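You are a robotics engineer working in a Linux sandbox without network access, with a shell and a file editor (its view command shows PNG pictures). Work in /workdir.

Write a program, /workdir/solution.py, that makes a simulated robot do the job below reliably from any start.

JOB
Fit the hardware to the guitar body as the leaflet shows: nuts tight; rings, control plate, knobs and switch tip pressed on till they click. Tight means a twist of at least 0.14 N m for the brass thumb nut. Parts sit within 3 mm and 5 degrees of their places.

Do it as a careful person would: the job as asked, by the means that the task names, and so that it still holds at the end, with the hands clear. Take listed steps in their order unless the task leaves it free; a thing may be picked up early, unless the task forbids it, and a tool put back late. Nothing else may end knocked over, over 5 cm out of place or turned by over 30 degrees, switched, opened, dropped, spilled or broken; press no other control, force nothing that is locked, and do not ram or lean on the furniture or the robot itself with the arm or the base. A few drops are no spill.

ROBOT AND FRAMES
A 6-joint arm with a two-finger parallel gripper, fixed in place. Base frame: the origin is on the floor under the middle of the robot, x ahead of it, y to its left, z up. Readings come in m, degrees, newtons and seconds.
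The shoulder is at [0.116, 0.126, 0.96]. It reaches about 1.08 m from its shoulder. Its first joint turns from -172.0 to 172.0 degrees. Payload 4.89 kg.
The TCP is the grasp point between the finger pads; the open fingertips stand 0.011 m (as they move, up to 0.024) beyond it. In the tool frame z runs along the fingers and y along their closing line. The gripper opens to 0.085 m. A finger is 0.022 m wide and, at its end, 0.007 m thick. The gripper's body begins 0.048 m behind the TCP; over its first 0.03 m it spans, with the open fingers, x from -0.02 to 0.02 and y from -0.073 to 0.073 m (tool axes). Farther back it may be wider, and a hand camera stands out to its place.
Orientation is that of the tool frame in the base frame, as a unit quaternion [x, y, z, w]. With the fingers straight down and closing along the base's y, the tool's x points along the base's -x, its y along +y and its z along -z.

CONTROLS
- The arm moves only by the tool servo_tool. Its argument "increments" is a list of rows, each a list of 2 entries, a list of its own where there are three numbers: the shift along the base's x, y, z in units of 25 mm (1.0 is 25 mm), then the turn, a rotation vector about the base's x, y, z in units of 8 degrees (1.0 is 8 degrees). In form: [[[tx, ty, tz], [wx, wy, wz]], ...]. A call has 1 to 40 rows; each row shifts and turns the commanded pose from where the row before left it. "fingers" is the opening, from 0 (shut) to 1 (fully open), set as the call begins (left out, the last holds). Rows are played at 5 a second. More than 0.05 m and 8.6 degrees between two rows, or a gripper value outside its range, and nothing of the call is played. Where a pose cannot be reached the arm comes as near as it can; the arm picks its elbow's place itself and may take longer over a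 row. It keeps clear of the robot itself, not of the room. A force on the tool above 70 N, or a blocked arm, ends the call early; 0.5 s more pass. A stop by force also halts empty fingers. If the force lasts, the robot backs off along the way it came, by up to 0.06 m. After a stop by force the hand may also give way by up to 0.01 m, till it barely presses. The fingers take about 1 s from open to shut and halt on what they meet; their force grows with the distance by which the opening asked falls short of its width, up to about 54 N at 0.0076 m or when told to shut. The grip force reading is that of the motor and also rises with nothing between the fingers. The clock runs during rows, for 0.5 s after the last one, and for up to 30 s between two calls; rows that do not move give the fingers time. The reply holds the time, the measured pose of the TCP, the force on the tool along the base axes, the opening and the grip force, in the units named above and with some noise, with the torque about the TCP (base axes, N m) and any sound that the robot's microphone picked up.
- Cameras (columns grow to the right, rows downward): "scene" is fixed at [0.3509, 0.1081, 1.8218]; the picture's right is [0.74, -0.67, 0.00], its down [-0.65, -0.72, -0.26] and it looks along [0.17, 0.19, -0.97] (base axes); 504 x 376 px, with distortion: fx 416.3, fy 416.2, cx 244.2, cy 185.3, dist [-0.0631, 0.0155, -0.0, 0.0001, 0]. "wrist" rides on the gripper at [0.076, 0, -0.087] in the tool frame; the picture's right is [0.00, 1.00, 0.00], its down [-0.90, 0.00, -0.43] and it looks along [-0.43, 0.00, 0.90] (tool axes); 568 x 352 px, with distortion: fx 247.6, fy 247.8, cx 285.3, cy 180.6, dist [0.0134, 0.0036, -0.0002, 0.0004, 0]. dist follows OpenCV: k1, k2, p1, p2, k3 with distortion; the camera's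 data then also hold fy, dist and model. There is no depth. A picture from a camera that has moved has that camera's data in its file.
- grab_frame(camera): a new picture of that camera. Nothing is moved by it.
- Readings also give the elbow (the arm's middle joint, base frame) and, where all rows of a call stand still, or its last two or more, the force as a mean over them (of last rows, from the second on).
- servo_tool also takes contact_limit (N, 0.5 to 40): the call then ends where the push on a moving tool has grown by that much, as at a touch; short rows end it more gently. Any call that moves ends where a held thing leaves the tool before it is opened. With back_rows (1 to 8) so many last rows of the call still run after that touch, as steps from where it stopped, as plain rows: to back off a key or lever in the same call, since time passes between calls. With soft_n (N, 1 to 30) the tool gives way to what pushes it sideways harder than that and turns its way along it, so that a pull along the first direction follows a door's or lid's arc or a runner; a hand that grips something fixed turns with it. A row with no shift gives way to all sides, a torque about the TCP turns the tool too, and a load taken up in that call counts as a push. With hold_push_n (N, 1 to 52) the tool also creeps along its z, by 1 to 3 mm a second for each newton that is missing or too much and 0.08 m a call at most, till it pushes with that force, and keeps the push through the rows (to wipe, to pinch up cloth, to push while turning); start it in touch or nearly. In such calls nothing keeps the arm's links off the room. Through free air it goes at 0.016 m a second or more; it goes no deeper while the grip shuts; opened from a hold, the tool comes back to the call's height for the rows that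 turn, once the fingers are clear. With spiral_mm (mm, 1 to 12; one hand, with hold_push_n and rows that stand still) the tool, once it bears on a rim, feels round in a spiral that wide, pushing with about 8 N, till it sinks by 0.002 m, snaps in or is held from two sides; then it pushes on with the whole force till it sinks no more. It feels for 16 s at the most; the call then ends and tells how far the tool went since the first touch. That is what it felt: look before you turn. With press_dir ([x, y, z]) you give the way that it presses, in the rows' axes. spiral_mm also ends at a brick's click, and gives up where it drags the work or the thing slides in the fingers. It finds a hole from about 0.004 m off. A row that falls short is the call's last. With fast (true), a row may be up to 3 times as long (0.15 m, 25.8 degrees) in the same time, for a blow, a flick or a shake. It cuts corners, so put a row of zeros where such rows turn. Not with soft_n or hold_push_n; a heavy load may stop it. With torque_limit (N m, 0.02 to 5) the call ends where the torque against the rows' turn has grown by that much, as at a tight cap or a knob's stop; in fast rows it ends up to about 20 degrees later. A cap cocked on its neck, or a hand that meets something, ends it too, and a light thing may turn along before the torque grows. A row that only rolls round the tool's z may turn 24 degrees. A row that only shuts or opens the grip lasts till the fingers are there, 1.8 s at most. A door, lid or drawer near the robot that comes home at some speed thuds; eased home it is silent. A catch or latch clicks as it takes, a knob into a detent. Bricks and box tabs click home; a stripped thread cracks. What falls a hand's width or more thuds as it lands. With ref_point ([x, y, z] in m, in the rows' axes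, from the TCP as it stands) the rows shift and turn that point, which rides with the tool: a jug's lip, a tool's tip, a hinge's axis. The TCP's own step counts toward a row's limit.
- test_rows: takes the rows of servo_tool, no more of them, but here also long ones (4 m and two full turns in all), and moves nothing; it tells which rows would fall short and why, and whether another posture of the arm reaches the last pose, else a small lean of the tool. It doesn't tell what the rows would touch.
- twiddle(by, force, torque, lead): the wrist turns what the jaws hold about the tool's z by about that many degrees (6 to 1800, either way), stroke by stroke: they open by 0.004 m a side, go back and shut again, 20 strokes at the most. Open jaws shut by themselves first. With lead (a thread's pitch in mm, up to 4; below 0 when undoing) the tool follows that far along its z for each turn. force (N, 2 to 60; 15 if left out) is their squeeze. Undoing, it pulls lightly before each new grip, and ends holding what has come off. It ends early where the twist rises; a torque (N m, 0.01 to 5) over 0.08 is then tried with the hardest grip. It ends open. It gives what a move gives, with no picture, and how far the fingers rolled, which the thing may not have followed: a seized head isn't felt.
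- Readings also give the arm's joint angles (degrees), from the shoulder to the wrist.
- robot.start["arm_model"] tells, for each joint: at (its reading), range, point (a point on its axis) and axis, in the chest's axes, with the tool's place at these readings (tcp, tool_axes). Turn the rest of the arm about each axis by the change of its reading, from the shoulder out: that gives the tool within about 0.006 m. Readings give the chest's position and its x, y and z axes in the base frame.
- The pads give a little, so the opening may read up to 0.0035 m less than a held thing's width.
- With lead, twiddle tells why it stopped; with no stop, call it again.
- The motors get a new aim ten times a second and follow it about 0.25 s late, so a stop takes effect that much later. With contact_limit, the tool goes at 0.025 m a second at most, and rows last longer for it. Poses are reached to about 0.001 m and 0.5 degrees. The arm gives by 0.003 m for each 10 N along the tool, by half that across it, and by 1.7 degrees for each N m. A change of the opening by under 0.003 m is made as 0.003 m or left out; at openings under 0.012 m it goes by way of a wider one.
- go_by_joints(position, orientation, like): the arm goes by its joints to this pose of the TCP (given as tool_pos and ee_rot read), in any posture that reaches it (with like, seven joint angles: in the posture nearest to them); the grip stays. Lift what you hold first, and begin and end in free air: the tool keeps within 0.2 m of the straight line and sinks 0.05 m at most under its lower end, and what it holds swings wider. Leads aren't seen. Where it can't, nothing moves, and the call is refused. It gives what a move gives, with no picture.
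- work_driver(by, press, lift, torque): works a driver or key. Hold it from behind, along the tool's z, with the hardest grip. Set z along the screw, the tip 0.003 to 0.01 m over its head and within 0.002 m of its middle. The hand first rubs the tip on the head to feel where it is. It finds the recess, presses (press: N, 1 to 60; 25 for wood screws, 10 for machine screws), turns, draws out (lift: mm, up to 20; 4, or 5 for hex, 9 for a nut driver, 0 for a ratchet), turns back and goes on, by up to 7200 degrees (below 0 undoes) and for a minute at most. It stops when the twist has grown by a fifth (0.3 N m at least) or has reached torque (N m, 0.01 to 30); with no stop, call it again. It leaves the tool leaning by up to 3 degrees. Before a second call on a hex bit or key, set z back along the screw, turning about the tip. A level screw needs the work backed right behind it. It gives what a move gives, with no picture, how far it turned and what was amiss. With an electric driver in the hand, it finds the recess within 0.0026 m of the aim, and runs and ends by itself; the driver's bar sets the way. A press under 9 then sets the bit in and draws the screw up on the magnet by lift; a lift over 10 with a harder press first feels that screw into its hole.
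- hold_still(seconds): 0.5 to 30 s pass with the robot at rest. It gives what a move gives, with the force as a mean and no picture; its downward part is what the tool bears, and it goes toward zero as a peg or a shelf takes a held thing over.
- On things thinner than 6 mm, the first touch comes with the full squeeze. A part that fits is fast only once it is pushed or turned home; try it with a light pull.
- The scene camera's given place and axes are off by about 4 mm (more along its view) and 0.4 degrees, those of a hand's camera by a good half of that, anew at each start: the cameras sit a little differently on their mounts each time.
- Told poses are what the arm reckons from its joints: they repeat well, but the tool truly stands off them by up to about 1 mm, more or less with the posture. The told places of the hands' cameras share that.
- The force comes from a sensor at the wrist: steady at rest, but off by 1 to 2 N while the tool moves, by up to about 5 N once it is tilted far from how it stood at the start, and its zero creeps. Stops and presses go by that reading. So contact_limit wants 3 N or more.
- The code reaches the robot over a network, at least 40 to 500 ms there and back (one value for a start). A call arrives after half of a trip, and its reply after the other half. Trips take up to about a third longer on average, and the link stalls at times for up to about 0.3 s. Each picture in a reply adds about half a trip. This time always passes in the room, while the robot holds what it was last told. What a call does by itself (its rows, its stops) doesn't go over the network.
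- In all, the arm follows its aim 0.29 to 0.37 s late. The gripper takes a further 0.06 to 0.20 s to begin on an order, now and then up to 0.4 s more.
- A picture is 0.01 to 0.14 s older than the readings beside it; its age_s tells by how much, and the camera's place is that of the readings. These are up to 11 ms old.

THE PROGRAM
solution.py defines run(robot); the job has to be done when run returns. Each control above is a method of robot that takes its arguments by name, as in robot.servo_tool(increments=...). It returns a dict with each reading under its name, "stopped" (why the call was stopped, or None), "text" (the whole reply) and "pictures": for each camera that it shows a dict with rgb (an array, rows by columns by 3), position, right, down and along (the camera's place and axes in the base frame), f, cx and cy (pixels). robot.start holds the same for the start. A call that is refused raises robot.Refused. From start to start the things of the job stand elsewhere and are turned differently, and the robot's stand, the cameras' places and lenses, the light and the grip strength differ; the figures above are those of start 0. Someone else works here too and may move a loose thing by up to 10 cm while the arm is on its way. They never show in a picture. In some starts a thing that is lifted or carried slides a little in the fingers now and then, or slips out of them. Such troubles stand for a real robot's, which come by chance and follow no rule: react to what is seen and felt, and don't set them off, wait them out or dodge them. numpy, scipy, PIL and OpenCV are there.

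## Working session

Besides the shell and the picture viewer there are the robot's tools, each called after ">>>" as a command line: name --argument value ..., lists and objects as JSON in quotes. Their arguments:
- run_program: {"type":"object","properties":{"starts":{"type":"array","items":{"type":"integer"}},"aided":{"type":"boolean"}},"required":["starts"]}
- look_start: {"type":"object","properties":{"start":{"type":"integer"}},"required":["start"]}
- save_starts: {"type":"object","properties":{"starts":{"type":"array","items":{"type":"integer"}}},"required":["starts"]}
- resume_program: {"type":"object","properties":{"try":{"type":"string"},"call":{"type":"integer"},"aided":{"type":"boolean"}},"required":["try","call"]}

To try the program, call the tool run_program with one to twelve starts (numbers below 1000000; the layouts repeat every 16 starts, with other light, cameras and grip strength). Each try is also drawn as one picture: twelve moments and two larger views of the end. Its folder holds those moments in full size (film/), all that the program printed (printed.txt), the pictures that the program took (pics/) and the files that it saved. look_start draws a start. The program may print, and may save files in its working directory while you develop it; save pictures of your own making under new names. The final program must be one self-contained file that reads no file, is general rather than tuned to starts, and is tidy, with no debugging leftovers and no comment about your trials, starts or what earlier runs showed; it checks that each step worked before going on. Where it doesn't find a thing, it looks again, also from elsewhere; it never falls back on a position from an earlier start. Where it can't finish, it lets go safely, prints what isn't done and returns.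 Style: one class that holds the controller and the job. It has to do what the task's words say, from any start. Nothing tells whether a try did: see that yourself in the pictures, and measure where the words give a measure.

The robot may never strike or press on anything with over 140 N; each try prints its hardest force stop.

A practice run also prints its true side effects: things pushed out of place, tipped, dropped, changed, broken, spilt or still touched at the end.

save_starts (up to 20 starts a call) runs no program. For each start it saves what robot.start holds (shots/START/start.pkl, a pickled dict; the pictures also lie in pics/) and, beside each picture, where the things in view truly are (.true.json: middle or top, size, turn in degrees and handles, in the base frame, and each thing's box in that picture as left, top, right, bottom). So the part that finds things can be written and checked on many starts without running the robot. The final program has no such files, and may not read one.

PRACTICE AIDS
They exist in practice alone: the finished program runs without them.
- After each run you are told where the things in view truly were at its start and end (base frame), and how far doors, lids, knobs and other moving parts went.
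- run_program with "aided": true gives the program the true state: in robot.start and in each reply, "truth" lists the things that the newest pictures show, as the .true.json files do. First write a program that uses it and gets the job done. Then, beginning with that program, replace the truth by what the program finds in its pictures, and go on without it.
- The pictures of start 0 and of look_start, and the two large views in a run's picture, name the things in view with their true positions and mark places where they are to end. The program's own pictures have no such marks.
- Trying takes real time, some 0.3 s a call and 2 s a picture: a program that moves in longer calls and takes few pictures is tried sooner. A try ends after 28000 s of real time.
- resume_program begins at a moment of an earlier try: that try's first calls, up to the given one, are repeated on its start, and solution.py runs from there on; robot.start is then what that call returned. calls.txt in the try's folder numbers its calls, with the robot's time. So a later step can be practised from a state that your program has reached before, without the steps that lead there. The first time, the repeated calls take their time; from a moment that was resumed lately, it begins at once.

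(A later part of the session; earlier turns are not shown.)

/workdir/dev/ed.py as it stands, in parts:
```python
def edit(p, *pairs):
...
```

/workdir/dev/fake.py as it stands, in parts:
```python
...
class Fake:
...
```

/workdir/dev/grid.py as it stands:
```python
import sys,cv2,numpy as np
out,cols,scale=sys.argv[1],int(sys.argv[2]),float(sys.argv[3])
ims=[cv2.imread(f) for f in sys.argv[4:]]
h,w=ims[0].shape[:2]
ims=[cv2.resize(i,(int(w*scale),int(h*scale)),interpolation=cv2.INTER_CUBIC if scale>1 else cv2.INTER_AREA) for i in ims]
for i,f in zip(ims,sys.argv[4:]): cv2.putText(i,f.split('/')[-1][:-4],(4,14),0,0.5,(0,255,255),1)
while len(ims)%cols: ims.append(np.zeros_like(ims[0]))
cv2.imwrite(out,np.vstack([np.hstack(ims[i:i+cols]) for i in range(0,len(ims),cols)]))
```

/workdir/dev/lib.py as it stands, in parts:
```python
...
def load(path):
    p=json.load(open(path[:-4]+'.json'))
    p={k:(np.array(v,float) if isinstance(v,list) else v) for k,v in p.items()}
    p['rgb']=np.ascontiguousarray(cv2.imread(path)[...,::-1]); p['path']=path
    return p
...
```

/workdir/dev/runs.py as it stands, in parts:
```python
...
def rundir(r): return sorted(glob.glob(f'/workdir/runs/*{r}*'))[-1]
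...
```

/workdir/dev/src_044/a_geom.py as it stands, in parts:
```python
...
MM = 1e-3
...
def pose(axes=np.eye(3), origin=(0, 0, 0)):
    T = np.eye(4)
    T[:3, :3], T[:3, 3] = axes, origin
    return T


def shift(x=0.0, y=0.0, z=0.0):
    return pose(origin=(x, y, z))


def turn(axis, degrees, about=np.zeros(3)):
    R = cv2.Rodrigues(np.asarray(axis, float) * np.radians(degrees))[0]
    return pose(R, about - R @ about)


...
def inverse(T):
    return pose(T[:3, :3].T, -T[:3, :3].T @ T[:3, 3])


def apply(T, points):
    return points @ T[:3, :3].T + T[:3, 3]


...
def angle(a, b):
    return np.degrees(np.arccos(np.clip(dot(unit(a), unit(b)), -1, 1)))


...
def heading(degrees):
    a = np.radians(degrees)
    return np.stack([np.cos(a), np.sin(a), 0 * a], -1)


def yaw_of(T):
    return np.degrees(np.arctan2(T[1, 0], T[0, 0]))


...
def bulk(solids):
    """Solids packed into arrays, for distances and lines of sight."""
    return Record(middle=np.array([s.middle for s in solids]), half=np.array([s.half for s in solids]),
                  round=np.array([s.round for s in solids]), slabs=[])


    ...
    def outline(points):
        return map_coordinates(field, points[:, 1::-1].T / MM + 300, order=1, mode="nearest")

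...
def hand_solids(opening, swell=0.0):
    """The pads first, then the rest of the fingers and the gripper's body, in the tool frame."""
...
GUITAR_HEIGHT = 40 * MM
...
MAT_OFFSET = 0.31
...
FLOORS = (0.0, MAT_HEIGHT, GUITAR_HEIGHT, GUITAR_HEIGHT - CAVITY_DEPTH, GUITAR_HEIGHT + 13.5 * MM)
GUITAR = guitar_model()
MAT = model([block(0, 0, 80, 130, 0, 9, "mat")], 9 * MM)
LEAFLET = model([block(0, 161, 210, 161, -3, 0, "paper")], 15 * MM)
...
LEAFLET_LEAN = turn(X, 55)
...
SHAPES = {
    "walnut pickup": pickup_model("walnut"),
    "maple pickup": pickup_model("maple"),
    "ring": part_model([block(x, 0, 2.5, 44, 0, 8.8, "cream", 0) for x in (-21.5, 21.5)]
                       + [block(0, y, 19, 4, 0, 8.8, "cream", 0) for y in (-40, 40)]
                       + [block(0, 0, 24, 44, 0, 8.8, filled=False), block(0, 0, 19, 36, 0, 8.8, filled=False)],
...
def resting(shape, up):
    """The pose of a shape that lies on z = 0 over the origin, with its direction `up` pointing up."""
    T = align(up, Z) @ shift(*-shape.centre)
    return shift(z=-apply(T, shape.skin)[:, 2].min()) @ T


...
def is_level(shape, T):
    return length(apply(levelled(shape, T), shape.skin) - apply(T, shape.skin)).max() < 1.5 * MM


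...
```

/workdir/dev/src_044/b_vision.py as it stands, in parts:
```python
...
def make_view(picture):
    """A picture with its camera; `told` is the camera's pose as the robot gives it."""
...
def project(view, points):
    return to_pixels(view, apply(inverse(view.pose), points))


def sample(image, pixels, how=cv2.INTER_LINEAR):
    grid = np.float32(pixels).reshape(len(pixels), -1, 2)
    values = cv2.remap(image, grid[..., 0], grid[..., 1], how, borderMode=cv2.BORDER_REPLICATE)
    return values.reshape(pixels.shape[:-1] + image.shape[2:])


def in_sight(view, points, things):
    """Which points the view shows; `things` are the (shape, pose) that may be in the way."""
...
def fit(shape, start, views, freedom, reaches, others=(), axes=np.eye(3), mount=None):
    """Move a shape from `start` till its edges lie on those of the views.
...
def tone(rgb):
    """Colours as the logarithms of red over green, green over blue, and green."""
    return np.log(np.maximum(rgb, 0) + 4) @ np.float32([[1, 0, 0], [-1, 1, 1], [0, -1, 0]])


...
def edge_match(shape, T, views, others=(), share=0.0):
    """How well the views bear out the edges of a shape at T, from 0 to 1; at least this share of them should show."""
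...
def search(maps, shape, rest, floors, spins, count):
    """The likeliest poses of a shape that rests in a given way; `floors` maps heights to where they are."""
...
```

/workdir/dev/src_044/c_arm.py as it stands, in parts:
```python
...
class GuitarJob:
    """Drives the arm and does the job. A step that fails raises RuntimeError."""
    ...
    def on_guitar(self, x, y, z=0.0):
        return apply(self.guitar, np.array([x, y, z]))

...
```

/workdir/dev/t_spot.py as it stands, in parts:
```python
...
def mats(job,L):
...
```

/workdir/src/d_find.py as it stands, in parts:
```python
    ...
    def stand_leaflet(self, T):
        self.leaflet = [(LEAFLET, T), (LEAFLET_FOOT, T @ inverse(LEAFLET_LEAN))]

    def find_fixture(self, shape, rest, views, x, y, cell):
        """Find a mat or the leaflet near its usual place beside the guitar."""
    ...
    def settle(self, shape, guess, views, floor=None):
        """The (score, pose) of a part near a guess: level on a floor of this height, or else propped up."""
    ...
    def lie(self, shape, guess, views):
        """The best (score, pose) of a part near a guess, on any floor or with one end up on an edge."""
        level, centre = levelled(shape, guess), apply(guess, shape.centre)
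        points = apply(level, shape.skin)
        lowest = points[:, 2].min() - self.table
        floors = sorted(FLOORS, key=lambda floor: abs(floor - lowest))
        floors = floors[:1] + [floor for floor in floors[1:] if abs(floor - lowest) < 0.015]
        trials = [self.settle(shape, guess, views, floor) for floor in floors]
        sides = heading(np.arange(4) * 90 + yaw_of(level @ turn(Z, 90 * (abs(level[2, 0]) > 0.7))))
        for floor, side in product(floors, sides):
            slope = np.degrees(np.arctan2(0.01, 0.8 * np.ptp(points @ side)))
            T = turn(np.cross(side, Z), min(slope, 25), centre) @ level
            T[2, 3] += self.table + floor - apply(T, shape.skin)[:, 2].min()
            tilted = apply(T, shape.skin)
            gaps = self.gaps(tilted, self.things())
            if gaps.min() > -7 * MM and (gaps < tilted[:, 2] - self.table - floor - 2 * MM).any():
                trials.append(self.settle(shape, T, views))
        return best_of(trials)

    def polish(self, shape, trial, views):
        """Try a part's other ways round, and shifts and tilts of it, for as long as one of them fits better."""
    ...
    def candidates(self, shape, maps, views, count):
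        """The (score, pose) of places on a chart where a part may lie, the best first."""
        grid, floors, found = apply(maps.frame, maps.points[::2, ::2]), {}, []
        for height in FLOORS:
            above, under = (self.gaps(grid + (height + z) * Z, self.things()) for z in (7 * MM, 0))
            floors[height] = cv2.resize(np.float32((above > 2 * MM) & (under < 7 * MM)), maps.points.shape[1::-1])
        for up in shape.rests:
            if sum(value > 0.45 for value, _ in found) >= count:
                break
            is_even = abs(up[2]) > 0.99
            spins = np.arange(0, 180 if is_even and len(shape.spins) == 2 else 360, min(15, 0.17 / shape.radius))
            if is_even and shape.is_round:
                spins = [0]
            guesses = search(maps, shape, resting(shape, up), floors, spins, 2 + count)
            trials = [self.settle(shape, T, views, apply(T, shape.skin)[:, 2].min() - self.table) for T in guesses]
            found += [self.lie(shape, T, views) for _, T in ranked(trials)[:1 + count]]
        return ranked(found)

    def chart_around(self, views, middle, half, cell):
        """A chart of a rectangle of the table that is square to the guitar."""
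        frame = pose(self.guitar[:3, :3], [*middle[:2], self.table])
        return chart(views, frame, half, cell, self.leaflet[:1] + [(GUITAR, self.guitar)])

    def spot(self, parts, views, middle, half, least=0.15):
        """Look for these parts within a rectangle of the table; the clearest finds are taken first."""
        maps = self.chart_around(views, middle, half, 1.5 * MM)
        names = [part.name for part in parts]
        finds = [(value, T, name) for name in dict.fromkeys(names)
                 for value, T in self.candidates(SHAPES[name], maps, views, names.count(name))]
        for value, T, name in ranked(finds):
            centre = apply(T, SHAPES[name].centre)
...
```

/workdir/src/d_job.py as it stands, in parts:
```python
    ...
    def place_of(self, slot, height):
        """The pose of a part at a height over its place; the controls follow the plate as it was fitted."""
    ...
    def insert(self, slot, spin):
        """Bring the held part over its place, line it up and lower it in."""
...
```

```bash
cd /workdir && sed -n 150,446p src/a_geom.py
```

```text
def bulk(solids):
    """Solids packed into arrays, for distances and lines of sight."""
    return Record(middle=np.array([s.middle for s in solids]), half=np.array([s.half for s in solids]),
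                  round=np.array([s.round for s in solids]), slabs=[])


def distance(body, points):
    """Signed distance from points to a bulk, in its own frame."""
    away = np.abs(points[:, None] - body.middle)
    over = away - body.half
    if body.round.any():
        over[:, body.round, 0] = np.hypot(away[:, body.round, 0], away[:, body.round, 1]) - body.half[body.round, 0]
        over[:, body.round, 1] = -1.0
    gap = (length(np.maximum(over, 0)) + np.minimum(over.max(2), 0)).min(1)
    for outline, top in body.slabs:
        over = np.stack([outline(points), points[:, 2] - top], 1)
        gap = np.minimum(gap, length(np.maximum(over, 0)) + np.minimum(over.max(1), 0))
    return gap


def hidden(body, eye, points, grow):
    """Which points the bulk, grown by a margin, hides from the eye."""
    half = body.half + grow
    ray = (points - eye)[:, None] + 1e-12
    start = eye - body.middle
    first, second = (-half - start) / ray, (half - start) / ray
    enter, leave = np.minimum(first, second), np.maximum(first, second)
    if body.round.any():
        flat, start = ray[..., :2], start[body.round, :2]
        a, b = (flat ** 2).sum(2), (flat * start).sum(2)
        square = b * b - a * ((start ** 2).sum(1) - half[body.round, 0] ** 2)
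        root = np.sqrt(np.maximum(square, 0))
        enter[:, body.round, 0] = np.where(square > 0, (-b - root) / a, np.inf)
        leave[:, body.round, 0] = (-b + root) / a
    enter, leave = np.maximum(enter.max(2), 0), np.minimum(leave.min(2), 1)
    covered = ((enter < leave) & (half > 0).all(1)).any(1)
    for outline, top in body.slabs:
        below = np.flatnonzero(points[:, 2] < top - MM)
        covered[below] |= outline(eye + ray[below, 0] * (top - eye[2]) / ray[below, 0, 2:]) < grow
    return covered


def model(solids, step=2.5 * MM):
    """What the eye and the hand need to know of a thing that is made of these solids."""
    filled = [s for s in solids if s.filled]
    shape = bulk(filled)
    edges = np.array([row for s in solids for row in edge_samples(s, step)])
    shape.edges = edges[distance(shape, edges[:, :3]) > -0.2 * MM]
    shape.posts = [s for s in solids if s.round and s.edges.any() and s.half[2] > 3 * MM]
    faces, shape.paints = [], []
    for solid in (s for s in solids if s.paint):
        rows = face_samples(solid, step * 1.3, 1.2 * MM)
        others = [s for s in solids if s is not solid and (s.filled or s.paint and solid.filled)]
        if others:
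            keep = distance(bulk(others), rows[:, :3] + rows[:, 3:] * 0.1 * MM) > (MM if solid.filled else 0)
            rows = rows[keep]
        faces += list(rows)
        shape.paints += [PAINT[solid.paint]] * len(rows)
    shape.faces, shape.paints = np.array(faces), np.array(shape.paints, int)
    shape.skin = np.vstack([skin(s, 2 * step) for s in filled])
    shape.low, shape.high = shape.skin.min(0), shape.skin.max(0)
    shape.centre = (shape.low + shape.high) / 2
    shape.radius = length(shape.high - shape.centre)
    return shape


def skin(solid, step):
    """Points all over a solid, its corners included."""
    if solid.round:
        levels = np.linspace(-1, 1, int(2 * solid.half[2] / step) + 2) * solid.half[2]
        points = [d * solid.half[0] + z * Z for d in circle(solid.half[0], step * 0.6) for z in levels]
        return solid.middle + np.array(points + [-solid.half[2] * Z, solid.half[2] * Z])
    grid = np.array(list(product(*(np.linspace(-1, 1, int(2 * h / step) + 2) for h in solid.half))))
    return solid.middle + grid[np.abs(grid).max(1) > 0.999] * solid.half


def hole(x, y, radius, z):
    return disc(x, y, radius, z, z, "hole", filled=False)


def part_model(solids, grips, rests, spins, step=2.5 * MM):
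    """A part. `grips` are the (axis, box) across which it can be pinched, `rests` its directions
    that can point up, the usual ones first, and `spins` its turns about z that change nothing."""
    shape = model(solids, step)
    shape.grips, shape.rests, shape.spins, shape.is_round = grips, unit(np.array(rests)), spins, len(spins) > 2
    shape.ups = np.array([turn(Z, spin)[:3, :3] @ up for up in shape.rests for spin in spins])
    shape.doubts = np.repeat([0.0, 0.02, 0.05, 0.05, 0.05][:len(rests)], len(spins))
    return shape


def pickup_model(wood):
    return part_model([block(0, 0, 18, 35, 0, 24, wood, 0.7), block(0, 0, 17, 34, 24, 25.5, wood, 0)]
                      + [block(x, 0, 1.5, 28, 25.8, 25.8, "steel", filled=False) for x in (-8, 8)],
                      [(axis, block(0, 0, 18, 35, 0, 24)) for axis in (X, Y)], (Z, X, Y, -Z), HALF_TURNS)


def guitar_model():
    """The body; its top is z = 0, x runs to the neck and the controls lie on the side of -y."""
    rim = np.array([
        (161.8, -28.2), (157.7, -50.0), (152.4, -69.5), (141.4, -87.9), (120.6, -96.5), (90.5, -99.4),
        (70.5, -96.8), (50.5, -93.1), (30.8, -97.8), (11.0, -109.9), (-18.8, -124.8), (-49.3, -132.0),
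        (-79.5, -135.8), (-109.7, -131.6), (-140.2, -119.1), (-164.3, -95.9), (-175.2, -64.7),
        (-177.6, -30.0), (-173.8, 5.0), (-166.6, 39.8), (-156.5, 71.5), (-139.4, 99.9), (-109.4, 121.8),
        (-74.5, 132.6), (-39.0, 126.7), (-8.9, 114.4), (21.4, 101.5), (50.5, 90.0), (80.5, 95.1),
        (110.5, 103.0), (140.5, 106.9), (163.1, 99.6), (177.8, 75.5), (173.4, 49.8), (168.1, 27.2)]) * MM
    run = np.r_[0, np.cumsum(length(np.diff(rim, axis=0)))]
    curve, along = CubicSpline(run, rim), np.linspace(0, run[-1], 160)
    cavities = np.array([(-10, 0, 18.6, 35.7), (63.8, 0, 18.5, 35.7), (-66.1, -96, 46.7, 10.8), (134, 0, 27, 28.1)])
    posts = [solid for side in (-1, 1) for solid in (
        disc(-62, 37 * side, 7.85, 0, 4), disc(-62, 37 * side, 2.25, 4, 18, edges=0),
        disc(-110, 41 * side, 6.9, 0, 2), disc(-110, 41 * side, 3, 2, 25, edges=0))]
    shape = model([block(*cavity, 0, 0, filled=False) for cavity in cavities] + posts, 3.5 * MM)
    edges = shape.edges
    on_post = distance(shape, edges[:, :3]) < MM
    edges = edges[(edges[:, 0] < 160 * MM) & ~(on_post & (edges[:, 2] < MM))]
    flat = np.zeros((len(along), 1))
    shape.rim = np.hstack([curve(along), flat])
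    shape.edges = np.vstack([edges, np.hstack([shape.rim, unit(curve(along, 1)), flat, flat + 0.6])])
    shape.centre, shape.radius = np.zeros(3), 0.2
    shape.low, shape.high = shape.rim.min(0) - Z, shape.rim.max(0) + shape.high[2] * Z

    inside = np.zeros((600, 600), np.uint8)
    cv2.fillPoly(inside, [np.round(shape.rim[:, :2] / MM + 300).astype(np.int32)], 1)
    field = (cv2.distanceTransform(1 - inside, cv2.DIST_L2, 5) - cv2.distanceTransform(inside, cv2.DIST_L2, 5)) * MM

    def outline(points):
        return map_coordinates(field, points[:, 1::-1].T / MM + 300, order=1, mode="nearest")

    def top_face(points):
        beside = (abs(points[:, None, :2] - cavities[:, :2] * MM) - cavities[:, 2:] * MM).max(2).min(1)
        return np.maximum(outline(points), -beside)

    shape.outline, shape.slabs = outline, [(top_face, 0.0), (outline, -CAVITY_DEPTH)]
    faces = face_samples(block(0, 0, 180, 140, -1, 0), 0.02, 0)
    shape.faces = faces[(faces[:, 5] > 0) & (top_face(faces) < -6 * MM)]
    shape.paints = np.full(len(shape.faces), PAINT["red"])
    return shape


def finger_reach(opening):
    """How far the fingertips stand beyond the TCP; they swing forward as they shut."""
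    return np.sqrt(0.0575 ** 2 - (opening / 2 - 0.0057) ** 2) - 0.033


def hand_solids(opening, swell=0.0):
    """The pads first, then the rest of the fingers and the gripper's body, in the tool frame."""
    gap, tip = opening / 2 / MM, finger_reach(opening) / MM
    layers = ((11 + swell, 0, 7.2 + swell, 37.5, 0), (8, 0, 13, 38, 17), (13.5, 2, 22, 52, 36))
    fingers = [block(0, side * (gap + (inner + outer) / 2), half, (outer - inner) / 2, tip - back, tip - front)
               for half, inner, outer, back, front in layers for side in (-1, 1)]
    links = [block(0, side * (gap + 16), 19.5, 16, tip - 75, tip - 46) for side in (-1, 1)]
    return fingers + links + [block(0, 0, 20, max(gap + 32, 64), -100, -50), disc(0, 0, 52, -170, -78)]


@cache
def hand_skin(millimetres):
    """Points all over the hand at an opening, and the room that each of them needs."""
    solids = hand_solids(millimetres * MM, 1.0)
    skins = [skin(solid, (5 if k < 2 else 12) * MM) for k, solid in enumerate(solids)]
    margins = [np.full(len(points), (0.4, 1.0, 3.0)[min(k // 2, 2)] * MM) for k, points in enumerate(skins)]
    return np.vstack(skins), np.concatenate(margins)


ATTITUDES = np.array([turn(heading(towards), lean) @ turn(Z, spin) @ turn(Y, 180) for spin in range(0, 360, 15)
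                      for lean, towards in [(0, 0), *product((10, 20, 30, 40), range(0, 360, 30))]])
GUITAR_HEIGHT = 40 * MM
CAVITY_DEPTH = 12 * MM
MAT_HEIGHT = 9 * MM
MAT_OFFSET = 0.31
LEANING_GAP = 2.8 * MM
FLOORS = (0.0, MAT_HEIGHT, GUITAR_HEIGHT, GUITAR_HEIGHT - CAVITY_DEPTH, GUITAR_HEIGHT + 13.5 * MM)
GUITAR = guitar_model()
MAT = model([block(0, 0, 80, 130, 0, 9, "mat")], 9 * MM)
LEAFLET = model([block(0, 161, 210, 161, -3, 0, "paper")], 15 * MM)
LEAFLET_FOOT = model([block(0, 96, 212, 98, 0, 20)], 0.1)
LEAFLET_LEAN = turn(X, 55)
HALF_TURNS, ANY_TURN = (0, 180), range(0, 360, 15)
SHAPES = {
    "walnut pickup": pickup_model("walnut"),
    "maple pickup": pickup_model("maple"),
    "ring": part_model([block(x, 0, 2.5, 44, 0, 8.8, "cream", 0) for x in (-21.5, 21.5)]
                       + [block(0, y, 19, 4, 0, 8.8, "cream", 0) for y in (-40, 40)]
                       + [block(0, 0, 24, 44, 0, 8.8, filled=False), block(0, 0, 19, 36, 0, 8.8, filled=False)],
                       [(X, block(0, 0, 24, 44, 0, 8.8))] + [(Y, block(0, y, 19, 4, 0, 8.8)) for y in (-40, 40)],
                       (Z,), HALF_TURNS),
    "control plate": part_model([block(0, 0, 14.8, 54, 11, 13, "steel"), block(0, 0, 10, 46, 0, 11, edges=0),
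                                 disc(0, 36, 5.7, 13, 14.2, "black"), disc(0, 36, 2, 14.2, 30, "black", 0.5)]
                                + [solid for y in (-36, 0) for solid in (
                                    disc(0, y, 5.5, 13, 15, edges=0), disc(0, y, 3, 15, 28, edges=0.3))],
                                [(X, block(0, 0, 14.8, 54, 9.5, 13)), (Z, block(0, 0, 10, 46, 0, 13))],
                                [Z] + [(side * x, 0, z) for x, z in ((79, -62), (92, 40)) for side in (-1, 1)], (0,)),
    "tailpiece": part_model([block(0, 0, 8.9, 51.9, 0, 12, "black")]
                            + [hole(0, y, 3.55, z) for y in (-41, 41) for z in (0, 12)],
                            [(axis, block(0, 0, 8.9, 51.9, 0, 12)) for axis in (X, Z)], (Z, X, Y), HALF_TURNS),
    "bridge": part_model([block(0, 0, 7, 43.8, 0, 11, "steel")]
                         + [block(0, (k - 2.5) * 10.4, 2.8, 3.8, 11, 14, "brass", 0.4) for k in range(6)]
                         + [disc(0, y, 2.95, z, z, filled=False) for y in (-37, 37) for z in (0, 11)],
                         [(X, block(0, 0, 7, 43.8, 0, 11)), (Z, block(0, 0, 2.8, 30, 0, 14))]
                         + [(Z, block(0, y, 7, 6.3, 0, 11)) for y in (-37.5, 37.5)],
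                         (Z, X, Y, -Z), HALF_TURNS),
    "nut": part_model([disc(0, 0, 5.2, 0, 2.7, edges=0.7), disc(0, 0, 9.3, 2.7, 13.2, "brass"),
                       *(disc(0, 0, 3.1, z, z, filled=False) for z in (0, 13.2))],
                      [(Y, block(0, 0, 0, 9.55, 3, 13)), (Z, block(0, 0, 4, 4, 0, 13))],
                      (Z, X, -Z), ANY_TURN, 2 * MM),
    "knob": part_model([disc(0, 0, 9, 0, 8, "walnut", (0.7, 0)), disc(0, 0, 8.5, 8, 16, "walnut", (0, 1)),
                        disc(0, 0, 8.5, 16, 16, "maple", 0, False), hole(0, 0, 3.1, 0)],
                       [(Y, block(0, 0, 0, 9.1, 0, 16)), (Z, block(0, 0, 7, 7, 0, 16))],
                       (Z, X, -Z), ANY_TURN, 2 * MM),
    "switch tip": part_model([disc(0, 0, 6.1, 0, 17.4, "cream"), disc(0, 0, 4.8, 17.4, 18.5, "cream", 0.5),
                              hole(0, 0, 2, 0)],
                             [(Y, block(0, 0, 0, 6.1, 0, 17.4)), (Z, block(0, 0, 3.5, 3.5, 0, 18.5))],
                             (X, Z, -Z), ANY_TURN, 1.5 * MM),
}


def resting(shape, up):
    """The pose of a shape that lies on z = 0 over the origin, with its direction `up` pointing up."""
    T = align(up, Z) @ shift(*-shape.centre)
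    return shift(z=-apply(T, shape.skin)[:, 2].min()) @ T


def levelled(shape, T):
    """The pose turned about its centre till the shape lies in the nearest of its rests."""
    up = shape.ups[np.argmax(shape.ups @ T[2, :3])]
    if shape.is_round and abs(up[2]) < 0.5:
        up = unit(T[2, :3] * [1, 1, 0])
    return align(T[:3, :3] @ up, Z, apply(T, shape.centre)) @ T


def is_level(shape, T):
    return length(apply(levelled(shape, T), shape.skin) - apply(T, shape.skin)).max() < 1.5 * MM


def ranked(trials):
    """Trials, each a tuple that begins with a score, the best first."""
    return sorted(trials, key=lambda trial: -trial[0])


def best_of(trials):
    return ranked([*trials, (-1.0, None)])[0]


def grasp_table(shape):
    """Every way to pinch a part: tool poses in its frame, with widths, costs and families of like attitude."""
    poses, rows = [], []
    for across, box in shape.grips:
        inward, width = X if across[2] else -Z, 2 * box.half @ across
        frame = pose(np.stack([np.cross(across, inward), across, inward], 1), box.middle)
        half = abs(box.half @ frame[:3, :3])
        patch = np.array([(a, 0, b) for a in spaced(half[0], 2 * MM) for b in spaced(half[2], MM)])
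        most = min(1.0, 0.022 / max(half) / 2) * len(patch)
        for pitch in (0,) if shape.is_round and across[2] else range(0, 360, 5):
            local = patch @ turn(Y, pitch)[:3, :3]
            tips = np.array(list(product(np.arange(-4, 5) * max(2.5 * MM, max(half) / 6), [0],
                                         local[:, 2].min() + np.arange(1.0, 34 + max(half) / MM) * MM)))
            inside = tips[:, None] - local
            inside = np.minimum(0.011 - abs(inside[..., 0]), 0.018 - abs(inside[..., 2] - 0.018))
            hold = np.clip(inside / (3 * MM), 0, 1)
            firm = hold.sum(1) > 0.012 * most
            hold, tips, depths = hold[firm], tips[firm], inside[firm].max(1)
            lever = length(apply(frame, hold @ patch / hold.sum(1)[:, None]) - shape.centre)
            costs = 400 * lever + 100 * abs(tips[:, 0]) + 60 * width - 12 * np.log(np.minimum(hold.sum(1) / most, 0.8))
            for flip in (0, 180):
                tools = np.tile(turn(Z, flip), (len(tips), 1, 1))
                tools[:, :3, 3] = tips - finger_reach(width) * Z
                poses.append(frame @ turn(Y, pitch) @ tools)
                rows += [(width, depth, cost, len(poses)) for depth, cost in zip(depths, costs)]
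    widths, depths, costs, families = np.transpose(rows)
    return Record(poses=np.concatenate(poses), widths=widths, depths=depths, costs=costs, families=families)


def stages(shape):
    """Poses to set a part down in: those upright, leaning so that it drops upright, on its end and on its side."""
    if shape.is_round:
        return [resting(shape, Z)], [], [], [resting(shape, -X)]
    ups = np.unique(shape.ups.round(3), axis=0)
    return ([resting(shape, Z)], [shift(z=LEANING_GAP) @ resting(shape, turn(Y, lean)[:3, 2]) for lean in (-40, 40)],
            *([resting(shape, up) for up in ups if abs(up[axis]) > 0.9] for axis in (1, 0)))


def slot(name, x, y, entry, rest, seat, yaw=0, press=None):
    """A part's place on the guitar. Its underside engages at the height `entry`, comes to lie at `rest`
    and ends at `seat`; `press` is the (height on the part, opening) for fingertips that press it home."""
    return Record(name=name, pose=shift(x * MM, y * MM) @ turn(Z, yaw), entry=entry * MM, rest=rest * MM,
                  seat=seat * MM, press=press and np.array(press) * MM, part=None, done=False)


SLOTS = [slot("walnut pickup", -10, 0, 0, -12, -12), slot("maple pickup", 63.8, 0, 0, -12, -12),
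         *(slot("ring", x, 0, 13.5, 2, 0, press=(8.8, 41)) for x in (-10, 63.8)),
         slot("tailpiece", -110, 0, 25, 2, 2), slot("bridge", -62, 0, 18, 4, 4),
         *(slot("nut", -110, y, 25, 19.8, 14) for y in (-41, 41)),
         slot("control plate", -66.1, -96, 0, -6, -11, -90, press=(13, 16)),
         slot("switch tip", -30.1, -96, 19, 10.5, 5, press=(18.7, 0)),
         *(slot("knob", x, -96, 16.5, 6.7, 5, press=(16, 0)) for x in (-102.1, -66.1))]
PLATE = [slot.name for slot in SLOTS].index("control plate")
```

```bash
cd /workdir && sed -n 350,400p runs/045_start405/calls.txt | awk '{printf "%s:%s:%s ", $1,$2,substr($4,1,5)}'; echo; ls runs/045_start405/pics/*_wrist.png | sed 's/.*\///' | tr '\n' ' ' | cut -c1000-1900; cat runs/045_start405/pics/414_wrist.json; cat dev/fake.py; cat dev/runs.py
```

```text
350:1091.2:grab_ 351:1092.5:servo 352:1094.6:servo 353:1095.8:servo 354:1097.9:servo 355:1099.5:servo 356:1100.9:servo 357:1104.0:servo 358:1105.7:servo 359:1107.5:servo 360:1115.0:servo 361:1115.1:grab_ 362:1119.4:servo 363:1119.5:grab_ 364:1144.8:servo 365:1144.8:grab_ 366:1148.3:servo 367:1148.4:grab_ 368:1173.2:servo 369:1173.2:grab_ 370:1176.9:servo 371:1177.0:grab_ 372:1207.7:servo 373:1207.8:grab_ 374:1215.7:servo 375:1215.8:grab_ 376:1241.8:servo 377:1242.0:grab_ 378:1244.5:servo 379:1244.6:grab_ 380:1269.6:servo 381:1269.7:grab_ 382:1276.8:servo 383:1276.9:grab_ 384:1296.5:servo 385:1296.6:grab_ 386:1300.0:servo 387:1300.1:grab_ 388:1320.2:servo 389:1320.3:grab_ 390:1329.0:servo 391:1329.1:grab_ 392:1344.5:servo 393:1344.6:grab_ 394:1348.7:servo 395:1348.8:grab_ 396:1371.3:servo 397:1371.4:grab_ 398:1374.7:servo 399:1374.7:grab_ 400:1389.6:servo 
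png 301_wrist.png 311_wrist.png 313_wrist.png 323_wrist.png 325_wrist.png 341_wrist.png 343_wrist.png 345_wrist.png 347_wrist.png 349_wrist.png 358_wrist.png 360_wrist.png 368_wrist.png 370_wrist.png 388_wrist.png 390_wrist.png 392_wrist.png 394_wrist.png 396_wrist.png 407_wrist.png 410_wrist.png 412_wrist.png 414_wrist.png 416_wrist.png 418_wrist.png 421_wrist.png 423_wrist.png 425_wrist.png 427_wrist.png 429_wrist.png 432_wrist.png 434_wrist.png 436_wrist.png 438_wrist.png 440_wrist.png 443_wrist.png 445_wrist.png 447_wrist.png 449_wrist.png 451_wrist.png 453_wrist.png 455_wrist.png 458_wrist.png 460_wrist.png 462_wrist.png 464_wrist.png 466_wrist.png 468_wrist.png 470_wrist.png 472_wrist.png 474_wrist.png 477_wrist.png 479_wrist.png 481_wrist.png 483_wrist.png 485_wrist.png 487_wrist.png 490_wrist.png 492_wrist.png 494_wrist.png 496_wrist.png 498_wrist.png 500_wrist.png 504_wrist.png 5
{"position": [0.3011, 0.5034, 0.9783], "right": [-0.2582, 0.9515, 0.1669], "down": [0.8715, 0.1549, 0.4653], "along": [0.4168, 0.2657, -0.8693], "f": 247.6, "cx": 285.3, "cy": 180.6, "fy": 247.8, "dist": [0.0134, 0.0036, -0.0002, 0.0004, 0], "model": "radial", "age_s": 0.029}import pickle,sys,numpy as np
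sys.path.insert(0,'/workdir')
class Fake:
    def __init__(s,n=15): s.start=pickle.load(open(f'/workdir/shots/{n}/start.pkl','rb'))
import sys,pickle,glob,os; sys.path[:0]=['/workdir/dev','/workdir']
from lib import *
from solution import *
ALL=dict(SHAPES,guitar=GUITAR,mat=MAT,leaflet=LEAFLET)
def rundir(r): return sorted(glob.glob(f'/workdir/runs/*{r}*'))[-1]
def views(r):
    d=rundir(r); out={e['call']:e for e in pickle.load(open(d+'/views.pkl','rb'))}
    class D(dict):
        def __missing__(s,k):
            e=out[k]; told,f,m,lens=e['cam']
            p=dict(rgb=cv2.imdecode(e['jpg'],1),right=told[:3,0],down=told[:3,1],along=told[:3,2],position=told[:3,3],f=f[0],fy=f[1],cx=m[0],cy=m[1],dist=lens)
            v=make_view(p); v.pose=e['pose']; v.table=e['tone']; v.hand=[(bulk(hand_solids(e['opening'])),e['tool'])]
            v.e=e; v.p=p; v.things=[(ALL[n],T) for n,T in e['things'] if T is not None]; s[k]=v; return v
    D.calls=sorted(out); D.info=out; return D()
def show(v,centre,items=(),size=70,scale=5,gain=1.0,text=None,others=()):
    u=project(v,np.array(centre)[None])[0]; M=np.array([[scale,0,size*scale/2-u[0]*scale],[0,scale,size*scale/2-u[1]*scale]])
    im=cv2.warpAffine(v.p['rgb'],M,(int(size*scale),int(size*scale)),flags=cv2.INTER_CUBIC); im=np.ascontiguousarray(np.clip(im[...,::-1]*gain,0,255).astype(np.uint8))
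    for S,T in items:
        for q in outline_in(v,S,T,others)[1]: cv2.circle(im,tuple(np.round(M@[*q,1]).astype(int)),1,(0,255,0),-1)
    if text is not None: cv2.putText(im,str(text),(3,14),0,.5,(0,255,255),1)
    return im
def thing(v,name,near=None):
    c=[T for n,T in v.e['things'] if n==name]
    return c[0] if near is None else min(c,key=lambda T:length(T[:3,3]-near))

from fake import Fake
def job_at(v,without=None):
    """a job that knows what the run knew at a view; `without` = (name, near) is left out"""
    job=GuitarJob(Fake()); job.tone=v.e['tone']; job.mats=[]
    skip=thing(v,*without) if without and any(n==without[0] for n,_ in v.e['things']) else None
    for n,T in v.e['things']:
        if n=='guitar': job.guitar=T; job.table=T[2,3]-.04
        elif n=='mat': job.mats.append((MAT,T))
        elif n=='leaflet': job.stand_leaflet(T)
        elif T is not skip: [p for p in job.parts if p.name==n and p.pose is None][0].pose=T
    return job
def locates(r):
    """groups of calls that belong to one close look: (name, centre, calls)"""
    import re
    V=views(r); out=[]
    for l in open(rundir(r)+'/log.txt'):
        m=re.match(r"\[(\d+) t\d+\]    cand ([a-z ]+) \['(\S+) \[([^\]]*)\] t(\d+)",l)
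        if m:
            c=int(m[1]); calls=[]
            while c in V.info and 'locate' in V.info[c]['why'][-3:] and 'hunt' not in V.info[c]['why'] and len(calls)<3: calls.insert(0,c); c-=2
            if calls: out.append((m[2],np.array(eval(m[4])),calls,float(m[3]),int(m[5])))
    return V,out
```

```bash
cd /workdir && cat > dev/plain.py <<'EOF'
"""views of a run without debug data"""
import sys,glob,json,os; sys.path[:0]=['/workdir/dev','/workdir']
from runs import *
def picmap(r):
    d=rundir(r); calls=[int(l.split()[0]) for l in open(d+'/calls.txt') if 'grab_frame' in l]
    files=sorted(glob.glob(d+'/pics/*_wrist.png'),key=lambda f:int(os.path.basename(f).split('_')[0]))
    return calls,files
def pview(f):
    p=json.load(open(f[:-3]+'json')); p['rgb']=cv2.imread(f)[...,::-1]; v=make_view(p); v.p=p; return v
if __name__=='__main__':
    c,f=picmap(sys.argv[1]); print(len(c),len(f)); print([(a,os.path.basename(b)[:-10]) for a,b in zip(c,f[len(f)-len(c):])][:110])
EOF
python dev/plain.py 045_start405
```

```text
365 366
[(3, '004'), (5, '007'), (7, '010'), (9, '012'), (11, '015'), (13, '017'), (20, '027'), (22, '029'), (24, '031'), (26, '034'), (28, '036'), (30, '039'), (32, '041'), (34, '044'), (36, '047'), (38, '049'), (40, '052'), (48, '062'), (50, '064'), (62, '078'), (64, '081'), (66, '083'), (68, '085'), (70, '088'), (81, '100'), (83, '103'), (90, '111'), (92, '113'), (94, '116'), (96, '118'), (98, '121'), (107, '131'), (109, '133'), (122, '147'), (124, '149'), (137, '164'), (139, '166'), (141, '169'), (150, '179'), (152, '181'), (164, '194'), (166, '196'), (182, '213'), (184, '216'), (186, '218'), (194, '227'), (196, '229'), (210, '244'), (212, '246'), (214, '248'), (216, '250'), (218, '253'), (232, '267'), (234, '270'), (236, '272'), (245, '282'), (247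, '284'), (255, '292'), (257, '294'), (259, '297'), (261, '299'), (263, '301'), (273, '311'), (275, '313'), (284, '323'), (286, '325'), (299, '341'), (301, '343'), (303, '345'), (305, '347'), (307, '349'), (316, '358'), (318, '360'), (325, '368'), (327, '370'), (342, '388'), (344, '390'), (346, '392'), (348, '394'), (350, '396'), (361, '407'), (363, '410'), (365, '412'), (367, '414'), (369, '416'), (371, '418'), (373, '421'), (375, '423'), (377, '425'), (379, '427'), (381, '429'), (383, '432'), (385, '434'), (387, '436'), (389, '438'), (391, '440'), (393, '443'), (395, '445'), (397, '447'), (399, '449'), (401, '451'), (403, '453'), (405, '455'), (407, '458'), (409, '460'), (411, '462'), (413, '464'), (415, '466'), (417, '468'), (419, '470')]
```

```bash
cd /workdir && P=runs/045_start405/pics; python dev/grid.py a.png 3 0.8 $P/396_wrist.png $P/407_wrist.png $P/410_wrist.png $P/412_wrist.png $P/414_wrist.png $P/416_wrist.png $P/418_wrist.png $P/421_wrist.png $P/423_wrist.png
```

```text
(no output)
```

View /workdir/a.png

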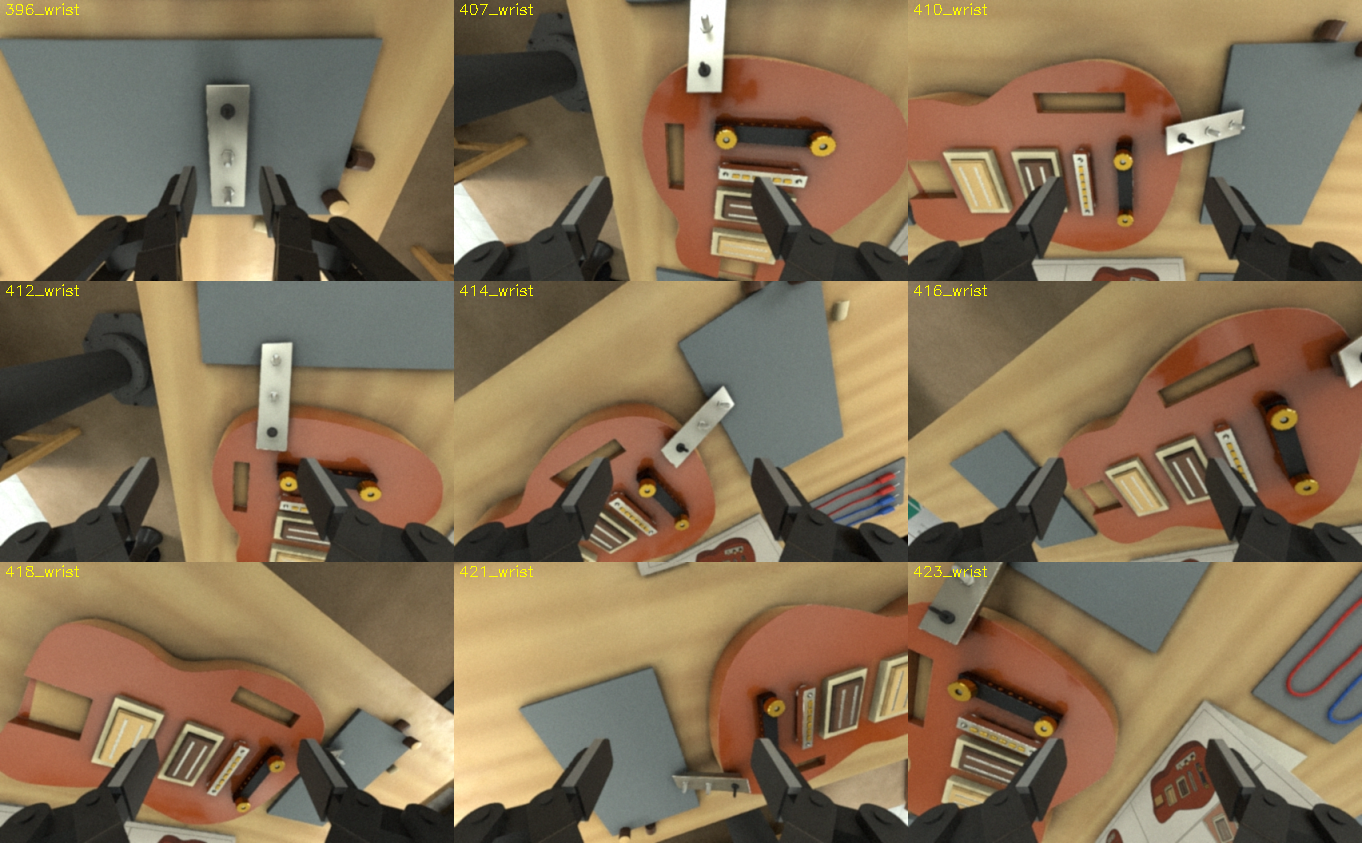

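```bash
cd /workdir && cp -r src dev/src_045 && cat > dev/state405.py <<'EOF'
from plain import *
d=rundir('045_start405')+'/pics/'
def V(n): return pview(d+'%03d_wrist.png'%n)
job=GuitarJob(Fake()); mount=Record(pose=np.eye(4))
cal=[V(n) for n in (7,10,12,15,17)]
def hand(v): v.hand=[(bulk(hand_solids(0.085)), v.told@inverse(job.camera))]
for v in cal: hand(v)
G=shift(0.579,0.488,0.78)@turn(Z,-45)
G=fit(GUITAR,G,cal,(10,10,0.01,0.1,0.1,3),(8,6,4,3,2,1.5,1.2,1.2),mount=mount)
G=fit(GUITAR,G,cal,(3,3,0.01,0.1,0.1,1),(3,2,1.5,1.2,1.2),mount=mount)
job.guitar=G; job.table=G[2,3]-.04; job.mount=mount
grid = np.array(list(product(np.arange(-0.5, 0.5, 0.01), np.arange(-0.18, 0.17, 0.01), [-GUITAR_HEIGHT])))
bare = (GUITAR.outline(grid) > 0.02) & ((abs(abs(grid[:, 0]) - MAT_OFFSET) > 0.11) | (abs(grid[:, 1]) > 0.16))
points = apply(G, grid[bare])
job.tone = np.median(np.vstack([tone(sample(v.image, project(v, points)))[in_sight(v, points, [(GUITAR, G)])] for v in cal]), 0)
def W(n):
    v=V(n); hand(v); v.pose=v.told@mount.pose; v.table=job.tone; return v
for v in cal: v.table=job.tone
sides={-MAT_OFFSET:[W(n) for n in (27,29,31,34)],MAT_OFFSET:[W(n) for n in (36,39,41,44)]}
job.stand_leaflet(job.find_fixture(LEAFLET, LEAFLET_LEAN, sum(sides.values(), cal), 0, 0.2, 6 * MM))
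job.mats = [(MAT, job.find_fixture(MAT, np.eye(4), sides[x], x, 0, 3 * MM)) for x in sides]
job.spot(job.parts[9:], sides[-MAT_OFFSET], job.on_guitar(-1.1*MAT_OFFSET, 0.03), (0.2, 0.27))
for s,p in list(zip(job.slots,job.parts))[:8]: p.pose=job.place_of(s,s.seat); s.part=p; s.done=True
print(G[:3,3],yaw_of(G),edge_match(GUITAR,G,cal),[(p.name,None if p.pose is None else p.pose[:3,3].round(3)) for p in job.parts[8:]])
things=[(p.name,p.pose) for p in job.parts if p.pose is not None]+[('guitar',G)]+[('mat',T) for _,T in job.mats]+[('leaflet',job.leaflet[0][1])]
pickle.dump(dict(things=things,tone=job.tone,mount=mount.pose,camera=job.camera),open('/workdir/dev/state405.pkl','wb'))
EOF
cd dev && time python state405.py
```

```text
[0.57988639 0.489429   0.77999988] -45.16433984931943 0.6820129758692642 [('control plate', None), ('switch tip', array([0.244, 0.72 , 0.746])), ('knob', array([0.22 , 0.644, 0.749])), ('knob', array([0.247, 0.607, 0.749]))]
real	0m18.903s
user	0m18.581s
sys	0m0.496s
```

```bash
cd /workdir && cat > /tmp/e.py <<'EOF'
import sys; sys.path.insert(0,'dev')
from ed import edit
edit('src/a_geom.py',
 ("""def ranked(trials):
""","""def ramps(shape):
    \"\"\"The directions of a long part that can point up while it leans on the guitar's edge.\"\"\"
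    ways = [(heading(bearing), slope) for bearing in (0, 180)[:3 - len(shape.spins)] for slope in (22, 32, 45, 60)]
    if shape.high[0] > 0.016:
        ways += [(heading(bearing), slope) for bearing in (-40, 40, 90) for slope in (32, 45, 60)]
    return [] if shape.is_round else [turn(axis, slope)[:3, 2] for axis, slope in ways]


def ranked(trials):
"""))
edit('src/d_find.py',
 ("""        trials = [self.settle(shape, guess, views, floor) for floor in floors]
""","""        trials = [self.settle(shape, guess, views, floor) for floor in floors + [None] * (not is_level(shape, guess))]
"""),
 ("""            found += [self.lie(shape, T, views) for _, T in ranked(trials)[:1 + count]]
        return ranked(found)
""","""            found += [self.lie(shape, T, views) for _, T in ranked(trials)[:1 + count]]
        if sum(value > 0.35 for value, _ in found) < count:
            found += self.leaning(shape, maps, views)
        return ranked(found)

    def leaning(self, shape, maps, views):
        \"\"\"The (score, pose) of places on a chart where a part may lean on the guitar's edge.\"\"\"
        points = apply(inverse(self.guitar) @ maps.frame, maps.points)
        beside = GUITAR.outline(points.reshape(-1, 3)).reshape(points.shape[:2])
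        floors = dict.fromkeys(FLOORS[:2], np.float32((beside > 0) & (beside < 0.8 * shape.radius)))
        spins = np.arange(0, 360, 0.25 / shape.radius)
        trials = [self.settle(shape, T, views) for up in ramps(shape)
                  for T in search(maps, shape, resting(shape, up), floors, spins, 2)]
        return [self.settle(shape, T, views) for _, T in ranked(trials)[:3]]
"""))
EOF
python /tmp/e.py && bash dev/build.sh && cat > dev/t_ramp.py <<'EOF'
from plain import *
import time
S=pickle.load(open('/workdir/dev/state405.pkl','rb')); d=rundir('045_start405')+'/pics/'
def mkjob():
    job=GuitarJob(Fake()); job.tone=S['tone']; job.mount=Record(pose=S['mount'])
    for n,T in S['things']:
        if n=='guitar': job.guitar=T; job.table=T[2,3]-.04
        elif n=='mat': job.mats.append((MAT,T))
        elif n=='leaflet': job.stand_leaflet(T)
        else: [p for p in job.parts if p.name==n and p.pose is None][0].pose=T
    return job
def W(n):
    v=pview(d+'%03d_wrist.png'%n); v.hand=[(bulk(hand_solids(0.085)), v.told@inverse(S['camera']))]; v.pose=v.told@S['mount']; v.table=S['tone']; return v
if __name__=='__main__':
  job=mkjob(); shape=SHAPES['control plate']
  for pair,place in (((407,410),job.on_guitar(-.13,-.08)),((412,414),job.on_guitar(-.2,-.11)),((421,423),job.on_guitar(-.2,.1))):
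    views=[W(n) for n in pair]; t=time.process_time()
    maps=job.chart_around(views,place,(.17,.17),1.5*MM)
    c=job.candidates(shape,maps,views,1)
    print(pair,'%.1fs'%(time.process_time()-t),['%.2f %s t%d'%(v,apply(T,shape.centre).round(3),angle(T[:3,2],Z)) for v,T in c[:4]])
    t=time.process_time(); v,T=job.polish(shape,c[0],views); print('   polish %.2f %s t%d'%(v,apply(T,shape.centre).round(3),angle(T[:3,2],Z)),'%.1fs'%(time.process_time()-t),'lie %.2f'%job.lie(shape,T,views)[0])
EOF
cd dev && python t_ramp.py
```

```text
(407, 410) 20.8s ['0.54 [0.39  0.586 0.784] t27', '0.54 [0.39  0.586 0.784] t27', '0.54 [0.39  0.586 0.784] t27', '0.11 [0.315 0.457 0.755] t66']
   polish 0.57 [0.392 0.584 0.779] t152 2.7s lie 0.57
(412, 414) 24.9s ['0.64 [0.39  0.586 0.784] t27', '0.64 [0.39  0.586 0.784] t27', '0.64 [0.39  0.586 0.784] t27', '0.16 [0.406 0.572 0.793] t148']
   polish 0.70 [0.392 0.584 0.779] t152 4.9s lie 0.69
(421, 423) 21.8s ['0.35 [0.389 0.586 0.783] t26', '0.25 [0.389 0.586 0.783] t26', '0.14 [0.638 0.699 0.76 ] t128', '0.14 [0.523 0.878 0.755] t66']
   polish 0.35 [0.389 0.586 0.783] t26 1.8s lie 0.35
```

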